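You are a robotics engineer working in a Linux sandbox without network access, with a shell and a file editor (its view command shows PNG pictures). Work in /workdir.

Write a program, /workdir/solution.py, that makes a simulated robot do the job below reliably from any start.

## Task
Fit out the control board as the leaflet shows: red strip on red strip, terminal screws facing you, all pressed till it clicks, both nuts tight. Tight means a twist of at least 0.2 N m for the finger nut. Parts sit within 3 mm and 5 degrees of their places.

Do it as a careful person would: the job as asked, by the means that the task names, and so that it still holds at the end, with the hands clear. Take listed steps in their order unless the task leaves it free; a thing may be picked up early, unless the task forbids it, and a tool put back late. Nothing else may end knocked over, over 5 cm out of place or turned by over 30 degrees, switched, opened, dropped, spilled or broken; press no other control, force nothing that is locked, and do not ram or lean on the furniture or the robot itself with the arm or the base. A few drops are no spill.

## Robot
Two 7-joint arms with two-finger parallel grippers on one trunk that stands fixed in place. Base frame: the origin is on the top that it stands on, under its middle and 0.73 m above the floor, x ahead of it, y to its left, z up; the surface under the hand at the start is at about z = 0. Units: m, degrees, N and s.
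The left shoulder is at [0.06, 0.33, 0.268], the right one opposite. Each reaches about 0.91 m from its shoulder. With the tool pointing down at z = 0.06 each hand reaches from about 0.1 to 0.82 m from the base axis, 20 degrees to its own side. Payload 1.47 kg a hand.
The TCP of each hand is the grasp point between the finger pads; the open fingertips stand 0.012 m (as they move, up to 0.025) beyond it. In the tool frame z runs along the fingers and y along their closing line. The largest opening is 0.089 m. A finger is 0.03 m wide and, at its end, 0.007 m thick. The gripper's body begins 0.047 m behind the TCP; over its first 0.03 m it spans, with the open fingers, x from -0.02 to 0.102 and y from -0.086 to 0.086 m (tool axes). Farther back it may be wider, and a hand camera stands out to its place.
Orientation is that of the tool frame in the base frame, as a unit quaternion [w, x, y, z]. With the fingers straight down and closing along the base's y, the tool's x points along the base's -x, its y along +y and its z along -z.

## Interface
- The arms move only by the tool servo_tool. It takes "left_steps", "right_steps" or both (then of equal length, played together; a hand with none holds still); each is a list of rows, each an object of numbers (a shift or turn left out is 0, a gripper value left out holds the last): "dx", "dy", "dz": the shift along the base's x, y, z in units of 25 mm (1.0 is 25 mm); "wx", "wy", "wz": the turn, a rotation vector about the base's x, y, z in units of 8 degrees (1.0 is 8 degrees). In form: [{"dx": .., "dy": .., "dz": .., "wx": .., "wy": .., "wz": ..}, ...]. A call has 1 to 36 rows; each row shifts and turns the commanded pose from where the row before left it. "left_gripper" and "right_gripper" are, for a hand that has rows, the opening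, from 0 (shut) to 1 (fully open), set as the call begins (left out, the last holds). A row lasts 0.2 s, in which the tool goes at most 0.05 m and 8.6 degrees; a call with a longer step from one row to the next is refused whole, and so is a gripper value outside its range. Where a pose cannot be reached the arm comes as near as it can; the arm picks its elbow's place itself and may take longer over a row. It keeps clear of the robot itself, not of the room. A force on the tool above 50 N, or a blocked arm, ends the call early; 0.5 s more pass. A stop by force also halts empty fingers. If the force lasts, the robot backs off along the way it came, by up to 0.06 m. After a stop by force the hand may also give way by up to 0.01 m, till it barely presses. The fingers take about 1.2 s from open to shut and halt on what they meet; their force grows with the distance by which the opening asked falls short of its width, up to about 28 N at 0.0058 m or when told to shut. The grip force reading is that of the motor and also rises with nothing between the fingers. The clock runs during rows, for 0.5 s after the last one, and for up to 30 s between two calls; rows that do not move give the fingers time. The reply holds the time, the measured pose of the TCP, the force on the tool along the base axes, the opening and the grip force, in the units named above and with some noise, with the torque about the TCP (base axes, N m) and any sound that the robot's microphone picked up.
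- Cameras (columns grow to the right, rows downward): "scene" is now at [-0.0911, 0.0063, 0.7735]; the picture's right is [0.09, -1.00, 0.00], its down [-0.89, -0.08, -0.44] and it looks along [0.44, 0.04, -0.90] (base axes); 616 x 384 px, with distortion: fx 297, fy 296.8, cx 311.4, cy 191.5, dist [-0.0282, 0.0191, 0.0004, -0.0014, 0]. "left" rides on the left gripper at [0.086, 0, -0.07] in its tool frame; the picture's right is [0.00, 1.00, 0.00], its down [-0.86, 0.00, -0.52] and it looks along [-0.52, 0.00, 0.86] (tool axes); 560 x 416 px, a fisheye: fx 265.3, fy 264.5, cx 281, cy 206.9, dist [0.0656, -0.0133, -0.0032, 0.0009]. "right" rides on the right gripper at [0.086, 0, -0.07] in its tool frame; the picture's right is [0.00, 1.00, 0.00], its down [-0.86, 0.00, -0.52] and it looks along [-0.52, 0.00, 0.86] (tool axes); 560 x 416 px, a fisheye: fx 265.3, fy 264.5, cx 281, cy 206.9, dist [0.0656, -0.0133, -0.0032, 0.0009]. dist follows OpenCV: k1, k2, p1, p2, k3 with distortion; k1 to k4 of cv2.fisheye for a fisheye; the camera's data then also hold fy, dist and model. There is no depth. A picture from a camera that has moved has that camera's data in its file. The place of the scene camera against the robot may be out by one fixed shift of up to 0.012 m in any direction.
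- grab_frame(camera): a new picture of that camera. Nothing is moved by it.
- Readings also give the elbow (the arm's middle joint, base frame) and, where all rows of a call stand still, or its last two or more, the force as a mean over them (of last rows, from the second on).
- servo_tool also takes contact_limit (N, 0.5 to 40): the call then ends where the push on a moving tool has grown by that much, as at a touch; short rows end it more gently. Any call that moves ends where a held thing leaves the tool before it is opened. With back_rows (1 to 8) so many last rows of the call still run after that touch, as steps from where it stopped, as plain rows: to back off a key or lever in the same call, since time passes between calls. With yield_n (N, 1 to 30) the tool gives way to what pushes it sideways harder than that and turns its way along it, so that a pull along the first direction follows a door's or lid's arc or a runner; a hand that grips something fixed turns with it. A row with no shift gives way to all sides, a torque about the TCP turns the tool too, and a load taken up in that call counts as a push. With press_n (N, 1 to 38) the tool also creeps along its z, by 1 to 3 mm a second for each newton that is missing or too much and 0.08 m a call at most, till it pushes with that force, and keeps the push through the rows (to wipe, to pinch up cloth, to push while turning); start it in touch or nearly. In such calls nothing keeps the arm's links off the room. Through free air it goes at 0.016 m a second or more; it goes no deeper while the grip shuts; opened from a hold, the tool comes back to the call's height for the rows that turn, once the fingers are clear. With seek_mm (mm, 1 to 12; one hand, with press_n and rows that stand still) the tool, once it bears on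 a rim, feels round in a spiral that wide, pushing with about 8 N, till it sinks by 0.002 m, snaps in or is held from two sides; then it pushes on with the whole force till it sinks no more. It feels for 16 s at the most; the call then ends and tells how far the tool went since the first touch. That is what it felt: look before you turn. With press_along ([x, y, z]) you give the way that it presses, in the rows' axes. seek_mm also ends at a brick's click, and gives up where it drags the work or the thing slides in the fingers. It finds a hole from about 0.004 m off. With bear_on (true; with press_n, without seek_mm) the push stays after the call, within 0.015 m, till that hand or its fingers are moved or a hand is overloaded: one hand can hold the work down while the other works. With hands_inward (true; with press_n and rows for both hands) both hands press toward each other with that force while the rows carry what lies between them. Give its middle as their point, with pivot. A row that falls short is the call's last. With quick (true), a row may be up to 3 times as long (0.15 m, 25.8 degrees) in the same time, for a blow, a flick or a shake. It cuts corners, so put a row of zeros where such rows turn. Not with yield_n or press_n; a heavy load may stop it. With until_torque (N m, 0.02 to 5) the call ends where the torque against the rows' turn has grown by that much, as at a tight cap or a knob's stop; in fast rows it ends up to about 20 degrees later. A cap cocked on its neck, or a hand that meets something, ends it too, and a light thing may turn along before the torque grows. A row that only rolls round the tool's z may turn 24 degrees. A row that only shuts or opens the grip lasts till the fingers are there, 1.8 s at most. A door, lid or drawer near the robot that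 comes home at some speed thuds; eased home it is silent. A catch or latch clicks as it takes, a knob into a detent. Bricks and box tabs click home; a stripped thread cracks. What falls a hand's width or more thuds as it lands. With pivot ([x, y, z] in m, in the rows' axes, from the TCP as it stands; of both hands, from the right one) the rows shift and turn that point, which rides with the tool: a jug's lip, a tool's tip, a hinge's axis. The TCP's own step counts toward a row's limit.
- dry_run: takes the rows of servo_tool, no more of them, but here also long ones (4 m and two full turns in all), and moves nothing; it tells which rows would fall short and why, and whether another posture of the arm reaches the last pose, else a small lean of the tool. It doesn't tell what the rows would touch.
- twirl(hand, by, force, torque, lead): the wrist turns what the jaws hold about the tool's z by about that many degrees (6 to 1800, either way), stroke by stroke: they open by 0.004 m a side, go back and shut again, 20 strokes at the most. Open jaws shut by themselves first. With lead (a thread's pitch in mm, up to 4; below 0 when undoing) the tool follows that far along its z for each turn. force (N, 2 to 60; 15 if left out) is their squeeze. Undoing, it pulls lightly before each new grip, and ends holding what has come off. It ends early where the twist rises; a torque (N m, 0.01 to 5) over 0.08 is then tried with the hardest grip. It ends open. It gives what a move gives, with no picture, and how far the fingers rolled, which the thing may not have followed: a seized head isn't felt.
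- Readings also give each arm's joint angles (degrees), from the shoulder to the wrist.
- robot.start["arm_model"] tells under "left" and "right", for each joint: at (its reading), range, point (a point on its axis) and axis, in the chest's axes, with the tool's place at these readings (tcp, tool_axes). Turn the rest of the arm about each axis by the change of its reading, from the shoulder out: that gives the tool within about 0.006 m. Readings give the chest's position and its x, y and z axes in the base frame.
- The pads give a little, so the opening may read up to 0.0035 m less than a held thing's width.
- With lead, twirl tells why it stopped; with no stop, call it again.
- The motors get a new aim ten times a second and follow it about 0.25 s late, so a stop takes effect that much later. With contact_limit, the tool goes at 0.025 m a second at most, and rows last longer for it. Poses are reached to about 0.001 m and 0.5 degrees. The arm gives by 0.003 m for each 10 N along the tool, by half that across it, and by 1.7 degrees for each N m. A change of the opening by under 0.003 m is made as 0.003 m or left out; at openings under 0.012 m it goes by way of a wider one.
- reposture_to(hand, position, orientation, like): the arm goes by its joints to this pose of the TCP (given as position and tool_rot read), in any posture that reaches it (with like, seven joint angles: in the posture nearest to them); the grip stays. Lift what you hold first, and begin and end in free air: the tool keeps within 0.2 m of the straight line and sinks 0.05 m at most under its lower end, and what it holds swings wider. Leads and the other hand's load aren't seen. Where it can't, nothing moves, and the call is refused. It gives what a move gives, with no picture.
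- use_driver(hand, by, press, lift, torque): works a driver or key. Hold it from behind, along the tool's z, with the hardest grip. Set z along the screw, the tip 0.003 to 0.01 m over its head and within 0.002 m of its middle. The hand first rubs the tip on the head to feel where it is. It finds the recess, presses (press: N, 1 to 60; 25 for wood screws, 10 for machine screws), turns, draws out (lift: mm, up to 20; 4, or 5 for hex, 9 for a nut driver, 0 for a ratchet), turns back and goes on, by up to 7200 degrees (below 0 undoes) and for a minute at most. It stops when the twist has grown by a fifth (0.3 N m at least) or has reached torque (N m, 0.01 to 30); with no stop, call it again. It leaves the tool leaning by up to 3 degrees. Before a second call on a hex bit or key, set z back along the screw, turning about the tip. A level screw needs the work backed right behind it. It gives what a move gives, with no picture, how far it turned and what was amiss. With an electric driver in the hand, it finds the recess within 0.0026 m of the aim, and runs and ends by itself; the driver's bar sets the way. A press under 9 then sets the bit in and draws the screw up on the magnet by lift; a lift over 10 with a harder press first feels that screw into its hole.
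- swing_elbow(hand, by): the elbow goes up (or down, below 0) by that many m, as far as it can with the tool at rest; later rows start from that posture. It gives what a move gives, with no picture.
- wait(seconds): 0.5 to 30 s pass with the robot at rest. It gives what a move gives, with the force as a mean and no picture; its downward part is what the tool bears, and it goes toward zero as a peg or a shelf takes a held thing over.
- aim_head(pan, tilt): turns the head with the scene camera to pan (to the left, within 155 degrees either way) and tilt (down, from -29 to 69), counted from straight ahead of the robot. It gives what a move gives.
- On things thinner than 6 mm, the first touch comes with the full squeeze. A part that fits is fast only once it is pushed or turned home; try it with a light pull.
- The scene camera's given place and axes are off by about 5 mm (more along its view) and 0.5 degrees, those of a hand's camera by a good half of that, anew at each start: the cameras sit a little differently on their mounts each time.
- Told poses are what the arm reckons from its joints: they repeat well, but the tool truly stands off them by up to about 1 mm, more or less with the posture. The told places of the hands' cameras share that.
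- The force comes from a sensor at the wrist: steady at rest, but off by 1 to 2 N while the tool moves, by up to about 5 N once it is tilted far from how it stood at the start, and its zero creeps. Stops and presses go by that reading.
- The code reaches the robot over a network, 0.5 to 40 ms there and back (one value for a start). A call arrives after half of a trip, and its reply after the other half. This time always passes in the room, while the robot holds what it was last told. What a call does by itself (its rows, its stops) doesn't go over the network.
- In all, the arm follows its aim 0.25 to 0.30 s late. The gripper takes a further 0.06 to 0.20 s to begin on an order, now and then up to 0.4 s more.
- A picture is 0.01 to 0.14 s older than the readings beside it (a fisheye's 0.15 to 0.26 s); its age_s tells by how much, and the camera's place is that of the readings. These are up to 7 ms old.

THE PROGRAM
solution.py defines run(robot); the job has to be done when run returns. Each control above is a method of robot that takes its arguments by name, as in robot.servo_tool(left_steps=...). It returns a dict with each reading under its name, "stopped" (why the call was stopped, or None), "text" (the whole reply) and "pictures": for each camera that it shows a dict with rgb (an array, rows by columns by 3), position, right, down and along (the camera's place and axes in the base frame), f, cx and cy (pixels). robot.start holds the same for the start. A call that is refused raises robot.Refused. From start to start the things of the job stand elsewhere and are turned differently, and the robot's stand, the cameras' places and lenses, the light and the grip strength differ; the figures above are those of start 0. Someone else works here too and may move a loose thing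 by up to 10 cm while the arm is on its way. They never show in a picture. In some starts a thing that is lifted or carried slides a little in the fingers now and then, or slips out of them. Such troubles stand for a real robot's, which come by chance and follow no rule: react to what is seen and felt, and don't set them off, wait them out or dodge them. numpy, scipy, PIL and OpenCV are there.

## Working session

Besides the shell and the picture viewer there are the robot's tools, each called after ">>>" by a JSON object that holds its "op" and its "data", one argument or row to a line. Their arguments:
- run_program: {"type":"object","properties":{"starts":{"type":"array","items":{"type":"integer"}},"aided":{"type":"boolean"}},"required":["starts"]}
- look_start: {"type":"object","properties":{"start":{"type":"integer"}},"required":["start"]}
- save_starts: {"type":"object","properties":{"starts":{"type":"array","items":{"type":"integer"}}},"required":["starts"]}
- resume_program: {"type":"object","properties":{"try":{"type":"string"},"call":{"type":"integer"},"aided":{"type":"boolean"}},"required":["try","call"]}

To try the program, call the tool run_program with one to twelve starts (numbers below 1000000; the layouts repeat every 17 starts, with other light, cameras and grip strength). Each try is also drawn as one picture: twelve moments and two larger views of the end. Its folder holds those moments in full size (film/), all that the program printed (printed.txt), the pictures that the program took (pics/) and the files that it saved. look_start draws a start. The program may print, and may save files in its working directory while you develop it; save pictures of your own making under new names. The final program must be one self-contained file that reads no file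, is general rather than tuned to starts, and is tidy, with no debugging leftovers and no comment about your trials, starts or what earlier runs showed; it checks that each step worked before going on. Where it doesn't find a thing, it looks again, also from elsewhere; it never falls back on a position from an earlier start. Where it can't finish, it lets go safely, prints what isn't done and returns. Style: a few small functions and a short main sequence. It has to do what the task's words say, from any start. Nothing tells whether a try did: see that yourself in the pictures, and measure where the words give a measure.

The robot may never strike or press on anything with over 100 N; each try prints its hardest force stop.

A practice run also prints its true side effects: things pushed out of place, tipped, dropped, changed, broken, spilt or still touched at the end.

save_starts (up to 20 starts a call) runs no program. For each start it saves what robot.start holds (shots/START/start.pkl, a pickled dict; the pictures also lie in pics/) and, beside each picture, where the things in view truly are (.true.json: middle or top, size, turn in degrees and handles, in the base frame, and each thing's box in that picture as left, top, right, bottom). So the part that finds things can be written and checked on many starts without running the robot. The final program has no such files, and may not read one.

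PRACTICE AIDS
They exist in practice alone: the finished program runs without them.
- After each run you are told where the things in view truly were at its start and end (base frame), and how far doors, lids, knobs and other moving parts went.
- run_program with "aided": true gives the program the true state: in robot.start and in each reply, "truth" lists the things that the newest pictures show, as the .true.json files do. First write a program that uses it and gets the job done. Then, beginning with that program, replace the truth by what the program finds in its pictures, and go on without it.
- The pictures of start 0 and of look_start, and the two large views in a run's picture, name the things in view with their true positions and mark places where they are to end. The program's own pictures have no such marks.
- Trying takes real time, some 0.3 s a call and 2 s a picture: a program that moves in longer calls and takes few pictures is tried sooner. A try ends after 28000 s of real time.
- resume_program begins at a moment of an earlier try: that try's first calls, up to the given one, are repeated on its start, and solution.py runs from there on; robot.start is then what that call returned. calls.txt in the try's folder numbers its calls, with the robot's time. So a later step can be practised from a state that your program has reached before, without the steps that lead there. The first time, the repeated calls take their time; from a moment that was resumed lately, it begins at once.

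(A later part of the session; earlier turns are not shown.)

>>> {"op": "run_program", "data": {
  "starts": [109,112,115,110],
  "aided": true
}}

```text
start 109: the program ran to its end; ended at 1154 s after 454 calls; force stops 0; side effects: none; picture: runs/028_start109/film.png
truly, at the start (base frame, m): bridge pillar middle [0.401, 0.255, 0.013], turned 89.0 degrees; bridge pillar middle [0.448, -0.037, 0.013], turned 97.0 degrees; fan bridge middle [0.183, 0.039, 0.007], turned 41.0 degrees; blue motor driver middle [0.187, -0.431, 0.007], turned -137.0 degrees; blue motor driver middle [0.251, -0.241, 0.007], turned -73.0 degrees; blue motor driver middle [0.327, -0.286, 0.007], turned 2.0 degrees; blue motor driver middle [0.166, -0.137, 0.007], turned -55.0 degrees; gold motor driver middle [0.284, -0.393, 0.007], turned -173.0 degrees; gold motor driver middle [0.262, -0.135, 0.007], turned 79.0 degrees; radio module middle [0.098, 0.176, 0.007], turned -54.0 degrees; ten amp fuse middle [0.44, -0.131, 0.002], turned 68.0 degrees; fifteen amp fuse middle [0.228, -0.129, 0.002], turned 76.0 degrees; twenty amp fuse middle [0.349, -0.487, 0.002], turned -85.0 degrees; terminal block middle [0.27, -0.316, 0.006], turned 49.0 degrees; terminal block middle [0.194, -0.19, 0.006], turned -39.0 degrees; terminal block middle [0.163, -0.261, 0.006], turned -125.0 degrees
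truly, at the end (base frame, m): bridge pillar middle [0.374, -0.176, 0.027], turned -20.0 degrees; fan bridge middle [0.374, -0.079, 0.047], turned 90.0 degrees; blue motor driver middle [0.187, -0.431, 0.007], turned -137.0 degrees; blue motor driver middle [0.251, -0.241, 0.007], turned -73.0 degrees; blue motor driver middle [0.327, -0.286, 0.007], turned 2.0 degrees; blue motor driver middle [0.166, -0.137, 0.007], turned -55.0 degrees; gold motor driver middle [0.284, -0.393, 0.007], turned -173.0 degrees; gold motor driver middle [0.262, -0.135, 0.007], turned 79.0 degrees; radio module middle [0.098, 0.176, 0.007], turned -54.0 degrees; ten amp fuse middle [0.44, -0.131, 0.002], turned 68.0 degrees; fifteen amp fuse middle [0.228, -0.129, 0.002], turned 76.0 degrees; twenty amp fuse middle [0.349, -0.487, 0.002], turned -85.0 degrees; terminal block middle [0.27, -0.316, 0.006], turned 49.0 degrees; terminal block middle [0.194, -0.19, 0.006], turned -39.0 degrees; terminal block middle [0.163, -0.261, 0.006], turned -125.0 degrees; finger nut middle [0.374, 0.016, 0.05], turned -75.0 degrees
truly, parts that move: light switch rocker turns from -7 (shut) to 7 (open) degrees: 7 at the start, 7 to 7 on the way, 7 at the end
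2 troubles; fan bridge: the right hand fell short: stopped in row 4 (right hand): the held thing left the tool; the commanded pose is now the measured one calls 454 real 1592 cpu 145 MB 413

start 112: the program ran to its end; ended at 1133 s after 597 calls; force stops 0; side effects: none; picture: runs/028_start112/film.png
truly, at the start (base frame, m): bridge pillar middle [0.336, 0.166, 0.013], turned -124.0 degrees; bridge pillar middle [0.182, 0.079, 0.013], turned 169.0 degrees; fan bridge middle [0.099, 0.183, 0.007], turned 176.0 degrees; blue motor driver middle [0.422, 0.001, 0.007], turned -178.0 degrees; blue motor driver middle [0.197, -0.132, 0.007], turned -137.0 degrees; blue motor driver middle [0.403, -0.257, 0.007], turned 19.0 degrees; blue motor driver middle [0.171, -0.321, 0.007], turned -166.0 degrees; gold motor driver middle [0.203, -0.202, 0.007], turned -34.0 degrees; gold motor driver middle [0.166, 0.038, 0.007], turned -1.0 degrees; radio module middle [0.235, 0.195, 0.007], turned 78.0 degrees; ten amp fuse middle [0.375, 0.05, 0.002], turned 143.0 degrees; fifteen amp fuse middle [0.166, -0.233, 0.002], turned 12.0 degrees; twenty amp fuse middle [0.103, -0.244, 0.002], turned -82.0 degrees; terminal block middle [0.423, 0.078, 0.006], turned 171.0 degrees; terminal block middle [0.244, -0.197, 0.006], turned 175.0 degrees; terminal block middle [0.407, -0.064, 0.006], turned 40.0 degrees
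truly, at the end (base frame, m): bridge pillar middle [0.324, -0.075, 0.027], turned -127.0 degrees; bridge pillar middle [0.324, 0.117, 0.027], turned -157.0 degrees; fan bridge middle [0.149, 0.094, 0.007], turned -142.0 degrees; blue motor driver middle [0.422, 0.001, 0.007], turned -178.0 degrees; blue motor driver middle [0.197, -0.132, 0.007], turned -137.0 degrees; blue motor driver middle [0.403, -0.257, 0.007], turned 19.0 degrees; blue motor driver middle [0.171, -0.321, 0.007], turned -166.0 degrees; gold motor driver middle [0.203, -0.202, 0.007], turned -34.0 degrees; gold motor driver middle [0.166, 0.038, 0.007], turned -1.0 degrees; radio module middle [0.235, 0.195, 0.007], turned 78.0 degrees; ten amp fuse middle [0.375, 0.05, 0.002], turned 143.0 degrees; fifteen amp fuse middle [0.166, -0.233, 0.002], turned 12.0 degrees; twenty amp fuse middle [0.103, -0.244, 0.002], turned -82.0 degrees; terminal block middle [0.423, 0.078, 0.006], turned 171.0 degrees; terminal block middle [0.244, -0.197, 0.006], turned 175.0 degrees; terminal block middle [0.407, -0.064, 0.006], turned 40.0 degrees
15 troubles; Stopped: 14 attempts at the fan bridge have failed. Not fitted: fan bridge, finger nut, finger nut. calls 597 real 1565 cpu 261 MB 414

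start 115: the program ran to its end; ended at 826 s after 294 calls; force stops 0; side effects: none; picture: runs/028_start115/film.png
truly, at the start (base frame, m): bridge pillar middle [0.276, -0.034, 0.013], turned -113.0 degrees; bridge pillar middle [0.368, 0.166, 0.013], turned 89.0 degrees; fan bridge middle [0.161, 0.105, 0.007], turned -68.0 degrees; blue motor driver middle [0.225, -0.182, 0.007], turned 17.0 degrees; blue motor driver middle [0.461, -0.249, 0.007], turned -123.0 degrees; blue motor driver middle [0.164, -0.193, 0.007], turned -154.0 degrees; blue motor driver middle [0.542, -0.438, 0.007], turned -144.0 degrees; gold motor driver middle [0.25, -0.349, 0.007], turned -146.0 degrees; gold motor driver middle [0.227, -0.3, 0.007], turned 175.0 degrees; radio module middle [0.276, 0.004, 0.007], turned 85.0 degrees; ten amp fuse middle [0.166, -0.326, 0.002], turned -31.0 degrees; fifteen amp fuse middle [0.277, -0.405, 0.002], turned 52.0 degrees; twenty amp fuse middle [0.455, -0.146, 0.002], turned 136.0 degrees; terminal block middle [0.417, -0.041, 0.006], turned -55.0 degrees; terminal block middle [0.396, -0.327, 0.01], turned -36.0 degrees; terminal block middle [0.498, -0.398, 0.006], turned -77.0 degrees
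truly, at the end (base frame, m): bridge pillar middle [0.373, -0.276, 0.027], turned 105.0 degrees; fan bridge middle [0.373, -0.18, 0.047], turned -90.0 degrees; blue motor driver middle [0.225, -0.182, 0.007], turned 17.0 degrees; blue motor driver middle [0.461, -0.249, 0.007], turned -123.0 degrees; blue motor driver middle [0.164, -0.193, 0.007], turned -154.0 degrees; blue motor driver middle [0.542, -0.438, 0.007], turned -144.0 degrees; gold motor driver middle [0.25, -0.349, 0.007], turned -146.0 degrees; gold motor driver middle [0.227, -0.3, 0.007], turned 175.0 degrees; radio module middle [0.276, 0.004, 0.007], turned 85.0 degrees; ten amp fuse middle [0.166, -0.326, 0.002], turned -31.0 degrees; fifteen amp fuse middle [0.277, -0.405, 0.002], turned 52.0 degrees; twenty amp fuse middle [0.455, -0.146, 0.002], turned 136.0 degrees; terminal block middle [0.417, -0.041, 0.006], turned -55.0 degrees; terminal block middle [0.396, -0.327, 0.01], turned -36.0 degrees; terminal block middle [0.498, -0.398, 0.006], turned -77.0 degrees; finger nut middle [0.374, -0.084, 0.05], turned 137.0 degrees
0 troubles; [] calls 294 real 1124 cpu 89 MB 415

start 110: the program ran to its end; ended at 948 s after 271 calls; force stops 0; side effects: none; picture: runs/028_start110/film.png
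truly, at the start (base frame, m): bridge pillar middle [0.427, 0.198, 0.013], turned 12.0 degrees; bridge pillar middle [0.239, 0.133, 0.013], turned 31.0 degrees; fan bridge middle [0.292, 0.225, 0.007], turned 1.0 degrees; blue motor driver middle [0.291, -0.271, 0.007], turned 139.0 degrees; blue motor driver middle [0.544, -0.284, 0.007], turned -80.0 degrees; blue motor driver middle [0.275, -0.156, 0.007], turned -65.0 degrees; blue motor driver middle [0.128, -0.114, 0.007], turned -33.0 degrees; gold motor driver middle [0.212, 0.063, 0.007], turned -47.0 degrees; gold motor driver middle [0.348, -0.36, 0.007], turned -27.0 degrees; radio module middle [0.385, 0.397, 0.007], turned 117.0 degrees; ten amp fuse middle [0.428, 0.076, 0.002], turned -100.0 degrees; fifteen amp fuse middle [0.198, -0.143, 0.002], turned -23.0 degrees; twenty amp fuse middle [0.273, -0.32, 0.002], turned 76.0 degrees; terminal block middle [0.386, -0.273, 0.006], turned 112.0 degrees; terminal block middle [0.223, -0.289, 0.006], turned -173.0 degrees; terminal block middle [0.486, -0.262, 0.006], turned -60.0 degrees
truly, at the end (base frame, m): bridge pillar middle [0.374, 0.116, 0.027], turned -164.0 degrees; bridge pillar middle [0.373, -0.076, 0.027], turned 60.0 degrees; fan bridge middle [0.373, 0.019, 0.047], turned -90.0 degrees; blue motor driver middle [0.291, -0.271, 0.007], turned 139.0 degrees; blue motor driver middle [0.544, -0.284, 0.007], turned -80.0 degrees; blue motor driver middle [0.275, -0.156, 0.007], turned -65.0 degrees; blue motor driver middle [0.128, -0.114, 0.007], turned -33.0 degrees; gold motor driver middle [0.212, 0.063, 0.007], turned -47.0 degrees; gold motor driver middle [0.348, -0.36, 0.007], turned -27.0 degrees; radio module middle [0.385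, 0.397, 0.007], turned 117.0 degrees; ten amp fuse middle [0.428, 0.076, 0.002], turned -100.0 degrees; fifteen amp fuse middle [0.198, -0.143, 0.002], turned -23.0 degrees; twenty amp fuse middle [0.273, -0.32, 0.002], turned 76.0 degrees; terminal block middle [0.386, -0.273, 0.006], turned 112.0 degrees; terminal block middle [0.223, -0.289, 0.006], turned -173.0 degrees; terminal block middle [0.486, -0.262, 0.006], turned -60.0 degrees
0 troubles; [] calls 271 real 1278 cpu 101 MB 366
```

```bash
cd /workdir/dev; ls; ls ../runs | tail -30; grep TWIST ../runs/028_start*/detail.txt; wc -l src/*
```

```text
base.py
base2.py
board.json
boardposes.pkl
cal0.pkl
cal0left.pkl
cal0right.pkl
calls.py
cam.py
carry.py
corr.pkl
corr0.npy
corr0left.npy
corr0right.npy
drops.py
e1.py
e2.py
e3.py
e4.py
e5.py
ed.py
f_board.py
f_board2.py
f_cal.py
f_parts.py
fs.py
gs.py
h.py
hook.py
kin.py
lib.py
mk.sh
mv.py
old
refusals.py
selfc.py
sheet.py
short.py
slides.py
src
stops.py
t1.py
t2.py
t3.py
t_a.py
t_b.py
t_ba.py
t_br.py
t_br2.py
t_c.py
t_d.py
t_dry.py
t_dry2.py
t_dry3.py
t_dry4.py
t_dry5.py
t_e.py
t_f.py
t_fin.py
t_fing.py
t_g.py
t_h.py
t_ho.py
t_i.py
t_id.py
t_id2.py
t_id3.py
t_j.py
t_k.py
t_kin.py
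t_l.py
t_lay.py
t_m.py
t_m2.py
t_n.py
t_nut.py
t_o.py
t_p.py
t_pop.py
t_q.py
t_r.py
t_s.py
t_sc.py
t_sm.py
t_term.py
t_top.py
t_w.py
t_z1.py
t_z2.py
t_z3.py
t_z4.py
t_z5.py
t_z6.py
t_z7.py
t_z8.py
t_z9.py
tr.sh
verify.py
why.py
x1.py
x10.py
x11.py
x2.py
x3.py
x4.py
x5.py
x6.py
x7.py
x8.py
x9.py
025_start101
025_start102
025_start103
025_start104
025_start105
025_start106
025_start107
025_start108
026_start18
026_start20
026_start22
026_start23
026_start24
026_start25
026_start26
026_start28
026_start29
027_start109
027_start110
027_start111
027_start112
027_start113
027_start114
027_start115
027_start116
027_start117
028_start109
028_start110
028_start112
028_start115
../runs/028_start109/detail.txt:   TWIST 0.3 [np.float64(0.02), np.float64(0.03), np.float64(0.04), np.float64(0.03), np.float64(0.04)] turned 28.5 grip 27.8 j7 86.5 None | twirl: None
../runs/028_start109/detail.txt:   TWIST 0.3 [np.float64(0.03), np.float64(0.08), np.float64(0.17), np.float64(0.14), np.float64(0.03)] turned 28.8 grip 27.3 j7 -1.7 None | twirl: the twist at the wrist rose to the torque asked for
../runs/028_start109/detail.txt:   TWIST 0.3 [np.float64(0.02), np.float64(0.08), np.float64(0.13), np.float64(0.04), np.float64(0.03)] turned 28.9 grip 28.1 j7 24.9 None | twirl: the twist at the wrist rose to the torque asked for
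../runs/028_start109/detail.txt:   TWIST 0.6 [np.float64(0.03), np.float64(-0.01), np.float64(0.14), np.float64(0.15), np.float64(0.02)] turned 28.5 grip 28.3 j7 51.9 None | twirl: the twist at the wrist rose to the torque asked for
../runs/028_start109/detail.txt:   TWIST 0.3 [np.float64(-0.02), np.float64(0.07), np.float64(0.12), np.float64(0.15), np.float64(-0.02)] turned 28.7 grip 27.6 j7 -15.4 None | twirl: the twist at the wrist rose to the torque asked for
../runs/028_start109/detail.txt:   TWIST 0.3 [np.float64(-0.02), np.float64(-0.15), np.float64(0.14), np.float64(-0.06), np.float64(-0.03)] turned 28.7 grip 27.5 j7 -41.6 None | twirl: the twist at the wrist rose to the torque asked for
../runs/028_start109/detail.txt:   TWIST 0.6 [np.float64(-0.03), np.float64(-0.03), np.float64(0.18), np.float64(0.07), np.float64(-0.02)] turned 28.1 grip 27.7 j7 -67.9 None | twirl: the twist at the wrist rose to the torque asked for
../runs/028_start110/detail.txt:   TWIST 0.3 [np.float64(0.01), np.float64(0.0), np.float64(0.02), np.float64(0.02), np.float64(0.01)] turned 28.8 grip 27.6 j7 86.5 None | twirl: None
../runs/028_start110/detail.txt:   TWIST 0.3 [np.float64(0.01), np.float64(0.01), np.float64(0.14), np.float64(0.06), np.float64(0.01)] turned 28.5 grip 28.1 j7 96.8 None | twirl: the twist at the wrist rose to the torque asked for
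../runs/028_start110/detail.txt:   TWIST 0.3 [np.float64(0.01), np.float64(-0.04), np.float64(0.14), np.float64(0.04), np.float64(0.01)] turned 28.8 grip 27.6 j7 123.9 None | twirl: the twist at the wrist rose to the torque asked for
../runs/028_start110/detail.txt:   TWIST 0.6 [np.float64(0.01), np.float64(0.0), np.float64(0.17), np.float64(0.09), np.float64(0.01)] turned 28.5 grip 28.4 j7 149.8 None | twirl: the twist at the wrist rose to the torque asked for
../runs/028_start110/detail.txt:   TWIST 0.3 [np.float64(0.03), np.float64(0.06), np.float64(0.11), np.float64(0.02), np.float64(0.02)] turned 28.8 grip 27.9 j7 -100.3 None | twirl: the twist at the wrist rose to the torque asked for
../runs/028_start110/detail.txt:   TWIST 0.3 [np.float64(0.03), np.float64(-0.04), np.float64(0.18), np.float64(0.14), np.float64(0.03)] turned 28.4 grip 27.7 j7 -69.3 None | twirl: the twist at the wrist rose to the torque asked for
../runs/028_start110/detail.txt:   TWIST 0.6 [np.float64(0.03), np.float64(-0.03), np.float64(0.13), np.float64(0.1), np.float64(0.03)] turned 28.3 grip 28.0 j7 -39.6 None | twirl: the twist at the wrist rose to the torque asked for
../runs/028_start115/detail.txt:   TWIST 0.3 [np.float64(0.01), np.float64(0.01), np.float64(0.01), np.float64(0.01), np.float64(0.0)] turned 28.8 grip 27.0 j7 104.2 None | twirl: None
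../runs/028_start115/detail.txt:   TWIST 0.3 [np.float64(0.0), np.float64(-0.05), np.float64(-0.15), np.float64(-0.05), np.float64(0.01)] turned 4.9 grip 26.9 j7 -12.2 stopped in row 3 (right hand): the torque grew by the amount asked; the commanded pose is now the measured one | twirl: the twist at the wrist rose to the torque asked for
../runs/028_start115/detail.txt:   TWIST 0.3 [np.float64(0.01), np.float64(0.03), np.float64(0.02), np.float64(0.08), np.float64(0.0)] turned 28.7 grip 26.9 j7 17.1 None | twirl: the twist at the wrist rose to the torque asked for
../runs/028_start115/detail.txt:   TWIST 0.6 [np.float64(0.0), np.float64(-0.03), np.float64(0.06), np.float64(-0.02), np.float64(0.02)] turned 28.3 grip 26.7 j7 45.9 None | twirl: the twist at the wrist rose to the torque asked for
../runs/028_start115/detail.txt:   TWIST 0.3 [np.float64(0.0), np.float64(0.01), np.float64(0.14), np.float64(0.03), np.float64(0.01)] turned 28.8 grip 27.6 j7 67.4 None | twirl: it turns too hard, or the strokes slip, at about 0.29 N m
../runs/028_start115/detail.txt:   TWIST 0.3 [np.float64(0.01), np.float64(-0.05), np.float64(0.11), np.float64(0.05), np.float64(0.01)] turned 28.5 grip 27.0 j7 96.1 None | twirl: it turns too hard, or the strokes slip, at about 0.29 N m
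../runs/028_start115/detail.txt:   TWIST 0.6 [np.float64(0.01), np.float64(-0.01), np.float64(0.12), np.float64(0.08), np.float64(0.0)] turned 28.7 grip 26.6 j7 124.3 None | twirl: it turns too hard, or the strokes slip, at about 0.29 N m
   145 src/a_geom.py
   206 src/b_models.py
   271 src/c_view.py
   427 src/d_arm.py
   200 src/e_bench.py
   181 src/f_find.py
   148 src/g_plan.py
   218 src/h_handle.py
   167 src/i_fit.py
    57 src/j_main.py
  2020 total
```

```bash
cd /workdir/dev; cut -c1-220 ../runs/028_start112/detail.txt | head -150; cat ../runs/028_start112/printed.txt | head -50
```

```text
[s0] call 72 t=124 real=195 cpu=27
   study 75 pillar [184.  79.  13.] views 1 [('pillar', 470, 0.75), ('pillar', 297, 0.68), ('pillar', 297, 0.68)]
   take 79 pillar [182.  79.  13.] left fit pitch 0
   track 87 [-0.5  0.8 -0.2] match 0.74
   enter 87 left ok pecks 1 [ 0.1 -0.3 34.8] tool[ 0.  -0.2] F[ 0. -1. -0.] o13.9
   finish 90 ok calls 3 [-0.7 -0.6 -0.4] tool[-0.7  0.6] F[ 2. -1.  0.] o13.9
   pillar: fitted
[s1] call 95 t=164 real=257 cpu=36
   study 98 pillar [338. 165.  13.] views 1 [('pillar', 537, 0.81), ('pillar', 303, 0.75), ('pillar', 303, 0.75)]
   take 103 pillar [336. 167.  13.] left fit pitch 0
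   track 112 [ 0.9 -1.5 -0.3] match 0.78
   enter 112 left ok pecks 5 [ 0.2  0.7 34.2] tool[ 0.  -1.2] F[-0. -0. -0.] o13.9
   finish 127 ok calls 3 [-0.4  0.7 -0.3] tool[-0.4 -0.7] F[ 0. -2. -0.] o13.9
   pillar: fitted
[s2] call 132 t=226 real=338 cpu=47
   study 141 fan bridge [ 97. 183.   7.] views 1 [('fan br', 9443, 0.9), ('fan br', 4992, 0.82)]
   drag 144 fan bridge [100. 183.   7.] right
   study 152 fan bridge [106. 161.   7.] views 1 [('fan br', 9051, 0.89), ('fan br', 4919, 0.81)]
fan bridge: the fan bridge is no longer where it was seen
   study 163 fan bridge [ 97. 183.   7.] views 1 [('fan br', 9157, 0.88), ('fan br', 4450, 0.77)]
   drag 166 fan bridge [ 82. 195.   7.] left
   study 176 fan bridge [ 93. 176.   7.] views 1 [('fan br', 9148, 0.89), ('fan br', 4996, 0.82)]
fan bridge: reposture_to was refused: it found no way there; nothing moved
   study 190 fan bridge [ 97. 183.   7.] views 1 [('fan br', 9163, 0.89), ('fan br', 5045, 0.82)]
fan bridge: reposture_to was refused: it found no way there; nothing moved
   study 243 fan bridge [108. 160.   7.] views 1 [('fan br', 9228, 0.89), ('fan br', 4777, 0.82)]
fan bridge: reposture_to was refused: it found no way there; nothing moved
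   study 257 fan bridge [108. 160.   7.] views 1 [('fan br', 9695, 0.85), ('fan br', 4687, 0.77)]
fan bridge: reposture_to was refused: it found no way there; nothing moved
   study 276 fan bridge [108. 160.   7.] views 1 [('fan br', 9371, 0.89), ('fan br', 4889, 0.82)]
   drag 282 fan bridge [104. 157.   7.] left
   study 289 fan bridge [108. 160.   7.] views 1 [('fan br', 6163, 0.85), ('fan br', 2886, 0.73)]
   take 295 fan bridge [142. 134.   7.] right fit pitch 0
fan bridge: the fan bridge does not come up
   study 306 fan bridge [108. 160.   7.] views 1 [('fan br', 8763, 0.83), ('fan br', 4003, 0.74)]
   take 311 fan bridge [141. 134.   7.] right fit pitch 0
fan bridge: the fan bridge does not come up
   study 354 fan bridge [143. 136.   7.] views 1 [('fan br', 8325, 0.85), ('fan br', 3977, 0.75)]
   take 359 fan bridge [141. 134.   7.] right fit pitch 0
fan bridge: the right hand fell short: stopped in row 4 (right hand): the held thing left the tool; the commanded pose is now the measured one
   study 402 fan bridge [141. 125.   7.] views 1 [('fan br', 7533, 0.89), ('fan br', 4138, 0.78)]
   take 407 fan bridge [142. 123.   7.] right fit pitch 0
fan bridge: the fan bridge does not come up
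   study 420 fan bridge [141. 125.   7.] views 1 [('fan br', 7541, 0.89), ('fan br', 4149, 0.78)]
   take 426 fan bridge [142. 124.   7.] right fit pitch 0
fan bridge: the fan bridge does not come up
   study 436 fan bridge [141. 125.   7.] views 1 [('fan br', 9521, 0.83), ('fan br', 4713, 0.76)]
   take 440 fan bridge [141. 123.   7.] right fit pitch 0
fan bridge: the right hand fell short: stopped in row 3 (right hand): the held thing left the tool; the commanded pose is now the measured one
   study 484 fan bridge [146. 121.   7.] views 1 [('fan br', 8463, 0.85), ('fan br', 4010, 0.75)]
   take 489 fan bridge [142. 117.   7.] right fit pitch 0
fan bridge: the right hand fell short: stopped in row 4 (right hand): the held thing left the tool; the commanded pose is now the measured one
   study 533 fan bridge [150. 107.   7.] views 1 [('fan br', 8778, 0.84), ('fan br', 3956, 0.73)]
   take 538 fan bridge [146. 105.   7.] right fit pitch 0
fan bridge: the right hand fell short: stopped in row 4 (right hand): the held thing left the tool; the commanded pose is now the measured one
   study 582 fan bridge [155.  98.   7.] views 1 [('fan br', 8675, 0.83), ('fan br', 3801, 0.72)]
   take 587 fan bridge [150.  95.   7.] right fit pitch 0
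fan bridge: the fan bridge does not come up
Stopped: 14 attempts at the fan bridge have failed. Not fitted: fan bridge, finger nut, finger nut.
[END] calls 597 real 1565 cpu 261
15 troubles; Stopped: 14 attempts at the fan bridge have failed. Not fitted: fan bridge, finger nut, finger nut. calls 597 real 1565 cpu 261 MB 414
```

```bash
cd /workdir/dev; cat src/h_handle.py src/g_plan.py; ls ../runs/028_start112 ../runs/028_start112/film
```

```text
# ---------------------------------------------------------------- taking, moving and passing parts

def squeeze(arm, width, leeway=2.5 * MM):
    """Shuts the fingers, and checks that they hold something of this width, or within a leeway under it."""
    arm.set_opening(0)
    if not max(width - leeway, 2 * MM) < arm.opening < width + 2.5 * MM:
        raise Trouble(f'the {arm.side} fingers shut to {arm.opening / MM:.1f} mm, not to {width / MM:.1f} mm')


def aim(bench, kind, seat):
    """Brings a hand over a loose part and looks again until it is sure of it. Gives the arm, the hold and the part."""
    studied, guesses = find(bench, kind, seat)
    views = studied
    for _ in range(4):
        part = guesses[0]
        map_loose(bench, views, [part.item])
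        plan = best_hold(bench, part, seat)
        if plan is None:
            note_part(bench, part.middle, [])
            raise Trouble(f'no hand can get hold of the {kind.name}')
        arm, hold = plan
        over, wide = shift(z=STANDOFF) @ hold.tool, min(hold.width + 0.035, FULL_OPENING)
        spare = min(arm.room(arm.posture(over), wide), bench.terrain.clearance(swept(over, hold.opening, wide)))
        with bench.attempting(hold.tool):
            arm.spread(wide if spare > 0.008 else hold.opening)
            arm.travel(over)
            if hold.purpose == 'drag':
                return arm, hold, part
            views = [*studied, arm.look()]
            guesses = identify(bench, views, guesses[:3])
            note_part(bench, part.middle, guesses[:1])
            if not guesses or guesses[0].kind is not kind:
                raise Trouble(f'the {kind.name} is no longer where it was seen')
        seen = guesses[0]
        change = min((offset(part.pose, seen.pose @ twin) for twin in kind.twins), key=norm)
        spin = 0 if kind.twins is ROUND and part.pose[2, 2] ** 2 > 0.9 else (part.pose[:3, :3] @ change[3:])[2]
        if norm(seen.middle - part.middle) < 2 * MM and abs(spin) < 5 and norm(change[3:]) < 16:
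            motion = shift(*(seen.middle - part.middle)[:2]) @ about(part.middle, turn(Z, spin))
            hold.tool = motion @ hold.tool
            return arm, hold, Part(kind, motion @ part.pose)
    raise Trouble(f'the pictures of the {kind.name} do not agree')


def take(bench, arm, hold, part):
    """Lowers the fingers round a part, grips it and lifts it, gently at first."""
    with bench.attempting(hold.tool), arm.retreating(shift(z=STANDOFF) @ hold.tool, hold.opening):
        arm.glide(shift(z=STANDOFF * 0.7) @ hold.tool, opening=hold.opening)
        if arm.feel_to(hold.tool) > 2 * MM:
            raise Trouble(f'the fingers met something on their way to the {part.kind.name}')
        squeeze(arm, hold.width, hold.width / 2 if hold.purpose == 'move' else 2.5 * MM)
        grip = inv(pose(hold.tool[:3, :3], arm.tool[:3, 3])) @ part.pose
        if arm.move(shift(z=0.009) @ arm.aim, 0.003, contact_limit=8 + np.clip(arm.reading('ft_force')[2], 0, 25)):
            note_part(bench, part.middle, [part] if arm.opening < 2 * MM else [])
            raise Trouble(f'the {part.kind.name} does not come up')
        arm.load, arm.lying = (part.kind, shift(y=-carry(grip, part.kind.shape.middle)[1]) @ grip), part.pose
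        arm.glide(shift(z=STANDOFF - 0.004) @ arm.aim, settle=0, step=0.012)
        arm.check_load()
    note_part(bench, part.middle, [])


def free_spots(bench, radius):
    """Points of the bare table with room round them, the handiest first."""
    terrain = bench.terrain
    points = np.mgrid[0.16:0.46:0.015, -0.48:0.48:0.015, :1].T.reshape(-1, 3)
    spare = terrain.room()[terrain.cells(points)] - radius
    cost = -np.minimum(spare, 0.035) * 12 + np.abs(points[:, 0] - 0.28) + np.abs(points[:, 1]) * 0.3
    return points[spare > 0.005][np.argsort(cost[spare > 0.005])]


def resting_places(bench, arm):
    """The places on the bare table at which the arm can put its part down as it lay before, the handiest first."""
    kind, grip = arm.load
    lying, terrain, options = kind.resting(arm.lying), bench.terrain, []
    for rank, spot in enumerate(free_spots(bench, kind.shape.radius * (0.4 if kind is BRIDGE else 1))[:240:4]):
        for yaw in range(0, 360, 20):
            part = Part(kind, shift(*spot) @ turn(Z, yaw) @ lying)
            joints = arm.posture(part.pose @ inv(grip))
            if joints is not None:
                cost = rank / 15 + 3 * norm(spot - arm.tool[:3, 3]) + arm.effort(joints)
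                options.append((cost + bench.chance.random() / 2, part))
    for _, part in sorted(options, key=lambda option: option[0]):
        tool = part.pose @ inv(grip)
        points = np.vstack([carry(part.pose, kind.points), swept(tool, arm.opening, arm.opening + 0.012)])
        if not (terrain.heights[terrain.cells(points)].any() or terrain.crowding(points)
                or arm.strain(tool) + arm.strain(shift(z=STANDOFF + 0.005) @ tool) == math.inf):
            yield part


def set_down(bench, arm, seat):
    """Puts the held part on the bare table, if it can at a place from which it can be taken and fitted."""
    def is_handy(part):
        plan = seat is not None and best_hold(bench, part, seat, makeshifts=False)
        return plan and plan[1].purpose != 'move'

    grip, places = arm.load[1], list(itertools.islice(resting_places(bench, arm), 12))
    for part in itertools.chain(filter(is_handy, places), places):
        tool = part.pose @ inv(grip)
        try:
            arm.travel(shift(z=STANDOFF + 0.005) @ tool, settle=0)
        except Trouble:
            arm.check_load()
            continue
        arm.feel_to(shift(z=3 * MM) @ tool, 3)
        arm.feel_to(shift(z=-MM) @ tool, 3, MM)
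        bench.terrain.loose |= bench.terrain.layer([part.item]) > 0
        note_part(bench, part.middle, [part])
        return let_go(arm, arm.opening + 0.01)
    raise Trouble(f'there is no room to put the {arm.load[0].name} down')


def drag(bench, arm, hold, part):
    """Draws a part out of a tight place, under the tips of the shut fingers."""
    terrain, points, room = bench.terrain, carry(part.pose, part.kind.points[::5]), bench.terrain.room()

    def hindrance(way):
        track = (points + np.linspace(0.2, 1, 5)[:, None, None] * way).reshape(-1, 3)
        return (100 * np.mean(terrain.heights[terrain.cells(track)] > points[:, 2].min() + MM)
                + 10 * terrain.crowding(track) / len(track) - 20 * room[terrain.cells(part.middle + way)]
                + 20 * norm((part.middle + way - (0.28, 0, 0)) * (1, 0.5, 0)) + bench.chance.random() / 2
                + max(arm.strain(shift(*way + height * Z) @ hold.tool) for height in (0, STANDOFF)) / 10)

    way = min((turn(Z, angle)[:3, 0] * DRAG for angle in range(0, 360, 15)), key=hindrance)
    bench.misses.append(hold.tool)
    arm.set_opening(0)
    arm.feel_to(shift(z=-4 * MM) @ hold.tool, 2)
    arm.servo([dict(zip(('dx', 'dy'), way / 0.025 / 12))] * 12, press_n=4, press_along=[0, 0, -1])
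    arm.aim = arm.tool
    arm.glide(shift(z=STANDOFF + 0.005) @ arm.aim, settle=0, step=0.012)
    note_part(bench, part.middle, [Part(part.kind, shift(*way / 2) @ part.pose)])


def let_go(arm, opening):
    arm.load = None
    arm.set_opening(opening)
    arm.glide(shift(z=STANDOFF + 0.005) @ arm.tool, settle=0, step=0.012)


def meeting_options(bench, arm, relations):
    """Poses drawn at random that both hands can reach, as (cost, the relation's number, pose), the cheapest first."""
    other, options = arm.other, []
    for x, y, z, side, pitch, roll in bench.chance.uniform((0.14, -0.25, 0.08, 0, -100, -40),
                                                           (0.45, 0.25, 0.22, 360, 100, 40), (3500, 6)):
        tool = pointing_down((x, y, z), side, pitch) @ turn(X, roll)
        if tool[1, 2] * arm.sign < -0.2 or (joints := arm.posture(tool)) is None:
            continue
        own = arm.effort(joints) + 2 * bench.is_over_board(tool[:3, 3], 0.04) + 30 * z
        for number, (cost, poses) in enumerate(relations):
            if (tool @ poses[0])[2, 2] < 0.2 and (facing := other.posture(tool @ poses[0])) is not None:
                options.append((cost + own + other.effort(facing), number, tool))
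    return sorted(options, key=lambda option: option[0])


def meeting(bench, arm, relations):
    """A pose for a hand, low over the bare table, at which the other one can take up one of some lists of poses
    (in the first hand's frame). The lists come with a cost; gives the pose and the number of the list."""
    for _ in range(5):
        for _, number, tool in meeting_options(bench, arm, relations):
            own = [arm.posture(tool @ shift(z=-back)) for back in (0, 0.05)]
            facing = [arm.other.posture(tool @ step) for step in relations[number][1]]
            if all(joints is not None and hand.can_pass(joints) for hand, postures in ((arm, own), (arm.other, facing))
                   for joints in postures) and arm.gap_to(own[0], facing[0]) > 0.005:
                return tool, number
    raise Trouble('the hands find no place to meet')


def gauge(holder, views, leeway):
    """Corrects the held part's pose in the fingers, in which it may have slid or turned, from pictures."""
    part, hands = holder.held, [arm.fingers for arm in (holder, holder.other)]
    radius = part.kind.shape.radius * 1.6
    patches = [Patch(view, part.middle, radius, pitch=radius / 120, past_fingers=False) for view in views]
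    motion = refine(patches, [part.item], pose(holder.tool[:3, :3], part.middle), leeway, (3.2, 2.1, 1.2, 0.7), hands)
    holder.load = part.kind, inv(holder.tool) @ motion @ part.pose


def hand_over(bench, giver, seat):
    """Passes the held part to the other hand, which takes it by its head. Gives that arm."""
    taker, (kind, given) = giver.other, giver.load
    grips = receiving_grips(taker, kind, given, giver.opening, seat)
    tool, number = meeting(bench, giver, [(cost, [given @ inv(grip) @ shift(z=-back) for back in (0.06, 0)])
                                          for cost, grip, _ in grips])
    _, grip, width = grips[number]
    giver.travel(tool)
    with giver.keeping_still():
        taker.travel(giver.held.pose @ inv(grip) @ shift(z=-0.06), settle=0)
    taker.glide(giver.held.pose @ inv(grip) @ shift(z=-0.03), settle=3, opening=width + 0.035)
    giver.check_load()
    gauge(giver, [giver.look(), taker.look()], (3, 1, 3, 1, 8, 1))
    goals = (giver.held.pose @ inv(grip) @ shift(z=-back * MM) for back in np.arange(0, 3, 0.5))
    goal = next((goal for goal in goals if not hands_clash(giver.tool, giver.opening, goal, width)), None)
    if goal is None:
        raise Trouble(f'too little of the {kind.name} stands out of the fingers')
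    with taker.retreating(goal @ shift(z=-0.06), width + 0.01):
        taker.glide(goal @ shift(z=-0.018), opening=width + 0.01)
        if taker.feel_to(goal) > 2 * MM:
            raise Trouble(f'the fingers met something on their way to the {kind.name}')
        squeeze(taker, width)
    taker.load, taker.lying, giver.load = (kind, inv(goal) @ giver.held.pose), UPRIGHT, None
    giver.set_opening(giver.opening + 0.012)
    giver.glide(giver.tool @ shift(z=-0.05), settle=3, step=0.012, opening=FULL_OPENING)
    taker.check_load()
    gauge(taker, [giver.look(), taker.look()], (2, 0, 2, 0, 1, 0))
    return taker


def fetch(bench, kind, seat):
    """Gets a part into a hand in a grip in which it can be fitted. Gives that arm."""
    for _ in range(4):
        arm, hold, part = aim(bench, kind, seat)
        if hold.purpose == 'drag':
            drag(bench, arm, hold, part)
            continue
        take(bench, arm, hold, part)
        if hold.purpose != 'move':
            return arm if hold.purpose == 'fit' else hand_over(bench, arm, seat)
        set_down(bench, arm, seat)
    raise Trouble(f'the {kind.name} cannot be laid so that it can be fitted')


# ---------------------------------------------------------------- choosing how to take hold

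SKIM, STANDOFF = 0.8 * MM, 0.04  # the fingertips' height over the ground at a grasp; the length of an approach
PURPOSE_COSTS = {'fit': 0, 'pass': 6, 'move': 12, 'drag': 19}
DRAG = 0.045                     # how far a part is drawn out of a tight place
HOVER, RELEASE = 0.052, 0.006    # the height of a part over its seat before it is fitted; how far the fingers then open


@dataclass
class Hold:
    """A way to take a part: to fit it at once, to pass it to the other hand, or just to move or drag it."""
    purpose: str
    tool: np.ndarray
    width: float
    opening: float
    cost: float


def swept(tool, width, opening):
    """Points that the fingers' ends pass as they shut."""
    return carry(tool, np.vstack([points[points[:, 2] > -0.02]
                                  for points in map(finger_points, np.round([opening, width], 3))]))


def top_holds(terrain, part):
    if part.pose[2, 2] > 0.99:
        upright = shift(*part.pose[:3, 3]) @ turn(Z, bearing(part.pose[:, 0]))
        for twin, (grip, width), slack in itertools.product(part.kind.twins, part.kind.grips, (0.012, 0.006)):
            tool = upright @ twin @ inv(grip)
            if terrain.clearance(swept(tool, width, width + slack), 2) > 0:
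                shallowness = (grip - part.kind.grips[0][0])[2, 3] / MM
                yield Hold('fit', tool, width, width + slack, 3 + 0.006 / slack + shallowness / 2)


def touched_faces(kind, placed, axis, skew):
    """The width of a part between fingers that close at a skew to one of its axes, and the points that they touch."""
    points, across = carry(placed, kind.points), turn(Z, bearing(placed[:, axis]) + skew)[:3, :3]
    middle = carry(placed, kind.shape.middle)
    if skew == 0 and abs(placed[2, axis]) < 0.3:
        span = kind.points[:, axis]
        faces = [points[np.abs(span - end) < 0.6 * MM] for end in (span.min(), span.max())]
    else:
        span = points @ across[:, 0]
        faces = [points[np.abs((points - middle) @ across[:, 1]) < kind.shape.radius / 4]]
    if kind.twins is ROUND and axis < 2 and abs(placed[2, 2]) < 0.7:  # it would roll out of a shallow hold
        faces = [face[face[:, 2] < middle[2] + MM] for face in faces]
    return np.ptp(span), faces


def side_holds(terrain, part, skew):
    """Holds as deep as the ground allows, closing at a skew to one of the part's axes, the hand leaning either way."""
    kind = part.kind
    head = (max(height for _, height in kind.holds) - 1.2) * MM
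    twins = kind.twins[:(len(kind.twins) + 1) // 2] if abs(part.pose[2, 2]) > 0.9 else [UPRIGHT]
    for placed, axis in itertools.product([part.pose @ twin for twin in twins], range(3)):
        width, faces = touched_faces(kind, placed, axis, skew)
        square = skew == 0 and abs(placed[2, axis]) < 0.3
        for side, pitch, slack in itertools.product((90, -90), (0, 12, -12, 25, -22, -31, 40, 52), (0.012, 0.006)):
            if abs(placed[2, axis]) > 0.6 or width + slack > 0.08:
                continue
            level = pointing_down(part.middle, bearing(placed[:, axis]) + skew + side)
            tool = level @ turn(Y, pitch) @ shift(z=-fingertip(width))
            moves = np.linspace(-1, 1, 65)[:, None] * max(0.024, kind.shape.radius / 2.2) * level[:3, 0]
            fingers = swept(tool, width, width + slack)
            lifts = SKIM - terrain.clearance(fingers[fingers[:, 2] < part.middle[2] + 0.04] + moves[:, None], 2)
            moves = (moves[:, None] + (lifts[:, None] + np.arange(12) * MM)[..., None] * Z).reshape(-1, 3)
            area = np.min([pad_area(carry(inv(tool), face), moves @ tool[:3, :3], width) for face in faces], 0)
            edge = carry(inv(placed) @ tool, [(x, 0, fingertip(width) - back) for x in (-0.015, 0.015)
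                                              for back in (0, 0.027)])[:, 2].max() + moves @ placed[:3, 2]
            cost = (30 / (area + 0.1) + 0.02 * norm(moves, axis=1) / MM + 0.006 / slack + abs(pitch) / 40
                    + np.tile(np.arange(12), len(lifts)) * 0.1 + 4 * (axis == 2) + abs(skew) / 10)
            leaves_room = (norm(moves[:, :2], axis=1) > 0.04 if kind is BRIDGE else edge < head) & (axis < 2) & square
            for purpose, costs in (('move', cost), ('pass', np.where(leaves_room, cost, np.inf))):
                pick = costs.argmin()
                if area[pick] > 7 and costs[pick] < np.inf:
                    yield Hold(purpose, shift(*moves[pick]) @ tool, width, width + slack, costs[pick])


def tip_holds(terrain, part):
    """Poses of the shut hand, upright or leaning, in which its lowest edge is on top of the part."""
    top = np.r_[part.middle[:2], carry(part.pose, part.kind.points)[:, 2].max()]
    for side, pitch, roll in itertools.product(range(0, 360, 20), (0, -20, 20, 40, 55), (0, 20, -20, 38, -38)):
        tool = pointing_down(top, side, pitch) @ turn(X, roll)
        tips = carry(tool, finger_points(0))
        tool = shift(*top - tips[tips[:, 2] < tips[:, 2].min() + MM].mean(0)) @ tool
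        if terrain.clearance(carry(tool, finger_points(0)), 2) > 0:
            yield Hold('drag', tool, 0, 0, (abs(pitch) + abs(roll)) / 15)


def pad_area(face, moves, width):
    """How many square millimetres of a face (tool frame) the pad covers after each of some moves of the tool."""
    face = np.unique(np.round(face[:, ::2] / MM), axis=0) * MM
    return ((np.abs(face[:, 0] - moves[:, :1]) < 0.015) & (face[:, 1] - moves[:, 2:] < fingertip(width))).sum(1)


def seatings(arm, kind, grip, width, seat):
    """The turns of the part with which the arm can bring it to its seat, with their cost, the easiest first."""
    options = []
    for twin in kind.twins:
        tool = seat @ twin @ inv(grip)
        strain = max(arm.strain(shift(z=height) @ tool) for height in (0, HOVER))
        if strain < math.inf:
            options.append((strain + 10 * (arm.terrain.clearance(swept(tool, width, width + RELEASE), 2) < 0), twin))
    return sorted(options, key=lambda option: option[0])


def receiving_grips(taker, kind, given, width, seat):
    """The grips in which a hand can take a part from the other one and then fit it: (cost, grip, width)."""
    found = []
    for number, (grip, own_width) in enumerate(kind.grips):
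        places = seatings(taker, kind, grip, own_width, seat)
        if places and not hands_clash(inv(given), width + 0.01, inv(grip), own_width + 0.01):
            found.append((places[0][0] + 2 * abs(grip[1, :3] @ given[1, :3]) + number // 2, grip, own_width))
    return sorted(found, key=lambda entry: entry[0])


def leads_on(arm, part, hold, seat):
    """Whether the arm can make a hold and go on from it as intended."""
    grip = inv(hold.tool) @ part.pose
    if arm.strain(hold.tool) + arm.strain(shift(z=STANDOFF) @ hold.tool) == math.inf:
        return False
    if hold.purpose == 'fit':
        return bool(seatings(arm, part.kind, grip, hold.width, seat))
    return hold.purpose != 'pass' or bool(receiving_grips(arm.other, part.kind, grip, hold.width, seat))


def best_hold(bench, part, seat, makeshifts=True):
    """The arm and the hold with which to take a part, or None; skewed holds and drags where square ones are poor."""
    terrain, wariness, least, plan = bench.terrain, 1 + 3 * min(bench.setbacks(part.middle), 2), math.inf, None
    families = [itertools.chain(top_holds(terrain, part), side_holds(terrain, part, 0))]
    if makeshifts:
        families += [*(side_holds(terrain, part, skew) for skew in (15, -15, 30, -30, 45)), tip_holds(terrain, part)]
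    for number, holds in enumerate(families):
        options = []
        for hold in holds:
            points = np.vstack([swept(hold.tool, hold.width, hold.opening), *[carry(hold.tool, PALM_POINTS)] * 20])
            cost = (hold.cost + PURPOSE_COSTS[hold.purpose] + wariness * min(terrain.crowding(points) / 30, 10)
                    + bench.misgivings(hold.tool))
            options += [(cost + arm.effort(joints), arm, hold) for arm in bench.arms
                        if (joints := arm.posture(hold.tool)) is not None]
        for cost, arm, hold in sorted(options, key=lambda option: option[0]):
            if cost < least and leads_on(arm, part, hold, seat):
                least, plan = cost, (arm, hold)
        if least < 19 + number * 0.7:
            break
    return plan
../runs/028_start112:
calls.txt
cp_s0.pkl
cp_s1.pkl
cp_s2.pkl
detail.txt
film
film.png
log.pkl
pics
printed.txt
solution.py
views_72.pkl

../runs/028_start112/film:
00_0s.png
01_45s.png
02_89s.png
03_138s.png
04_196s.png
05_276s.png
06_350s.png
07_489s.png
08_680s.png
09_844s.png
10_993s.png
11_1133s.png
```

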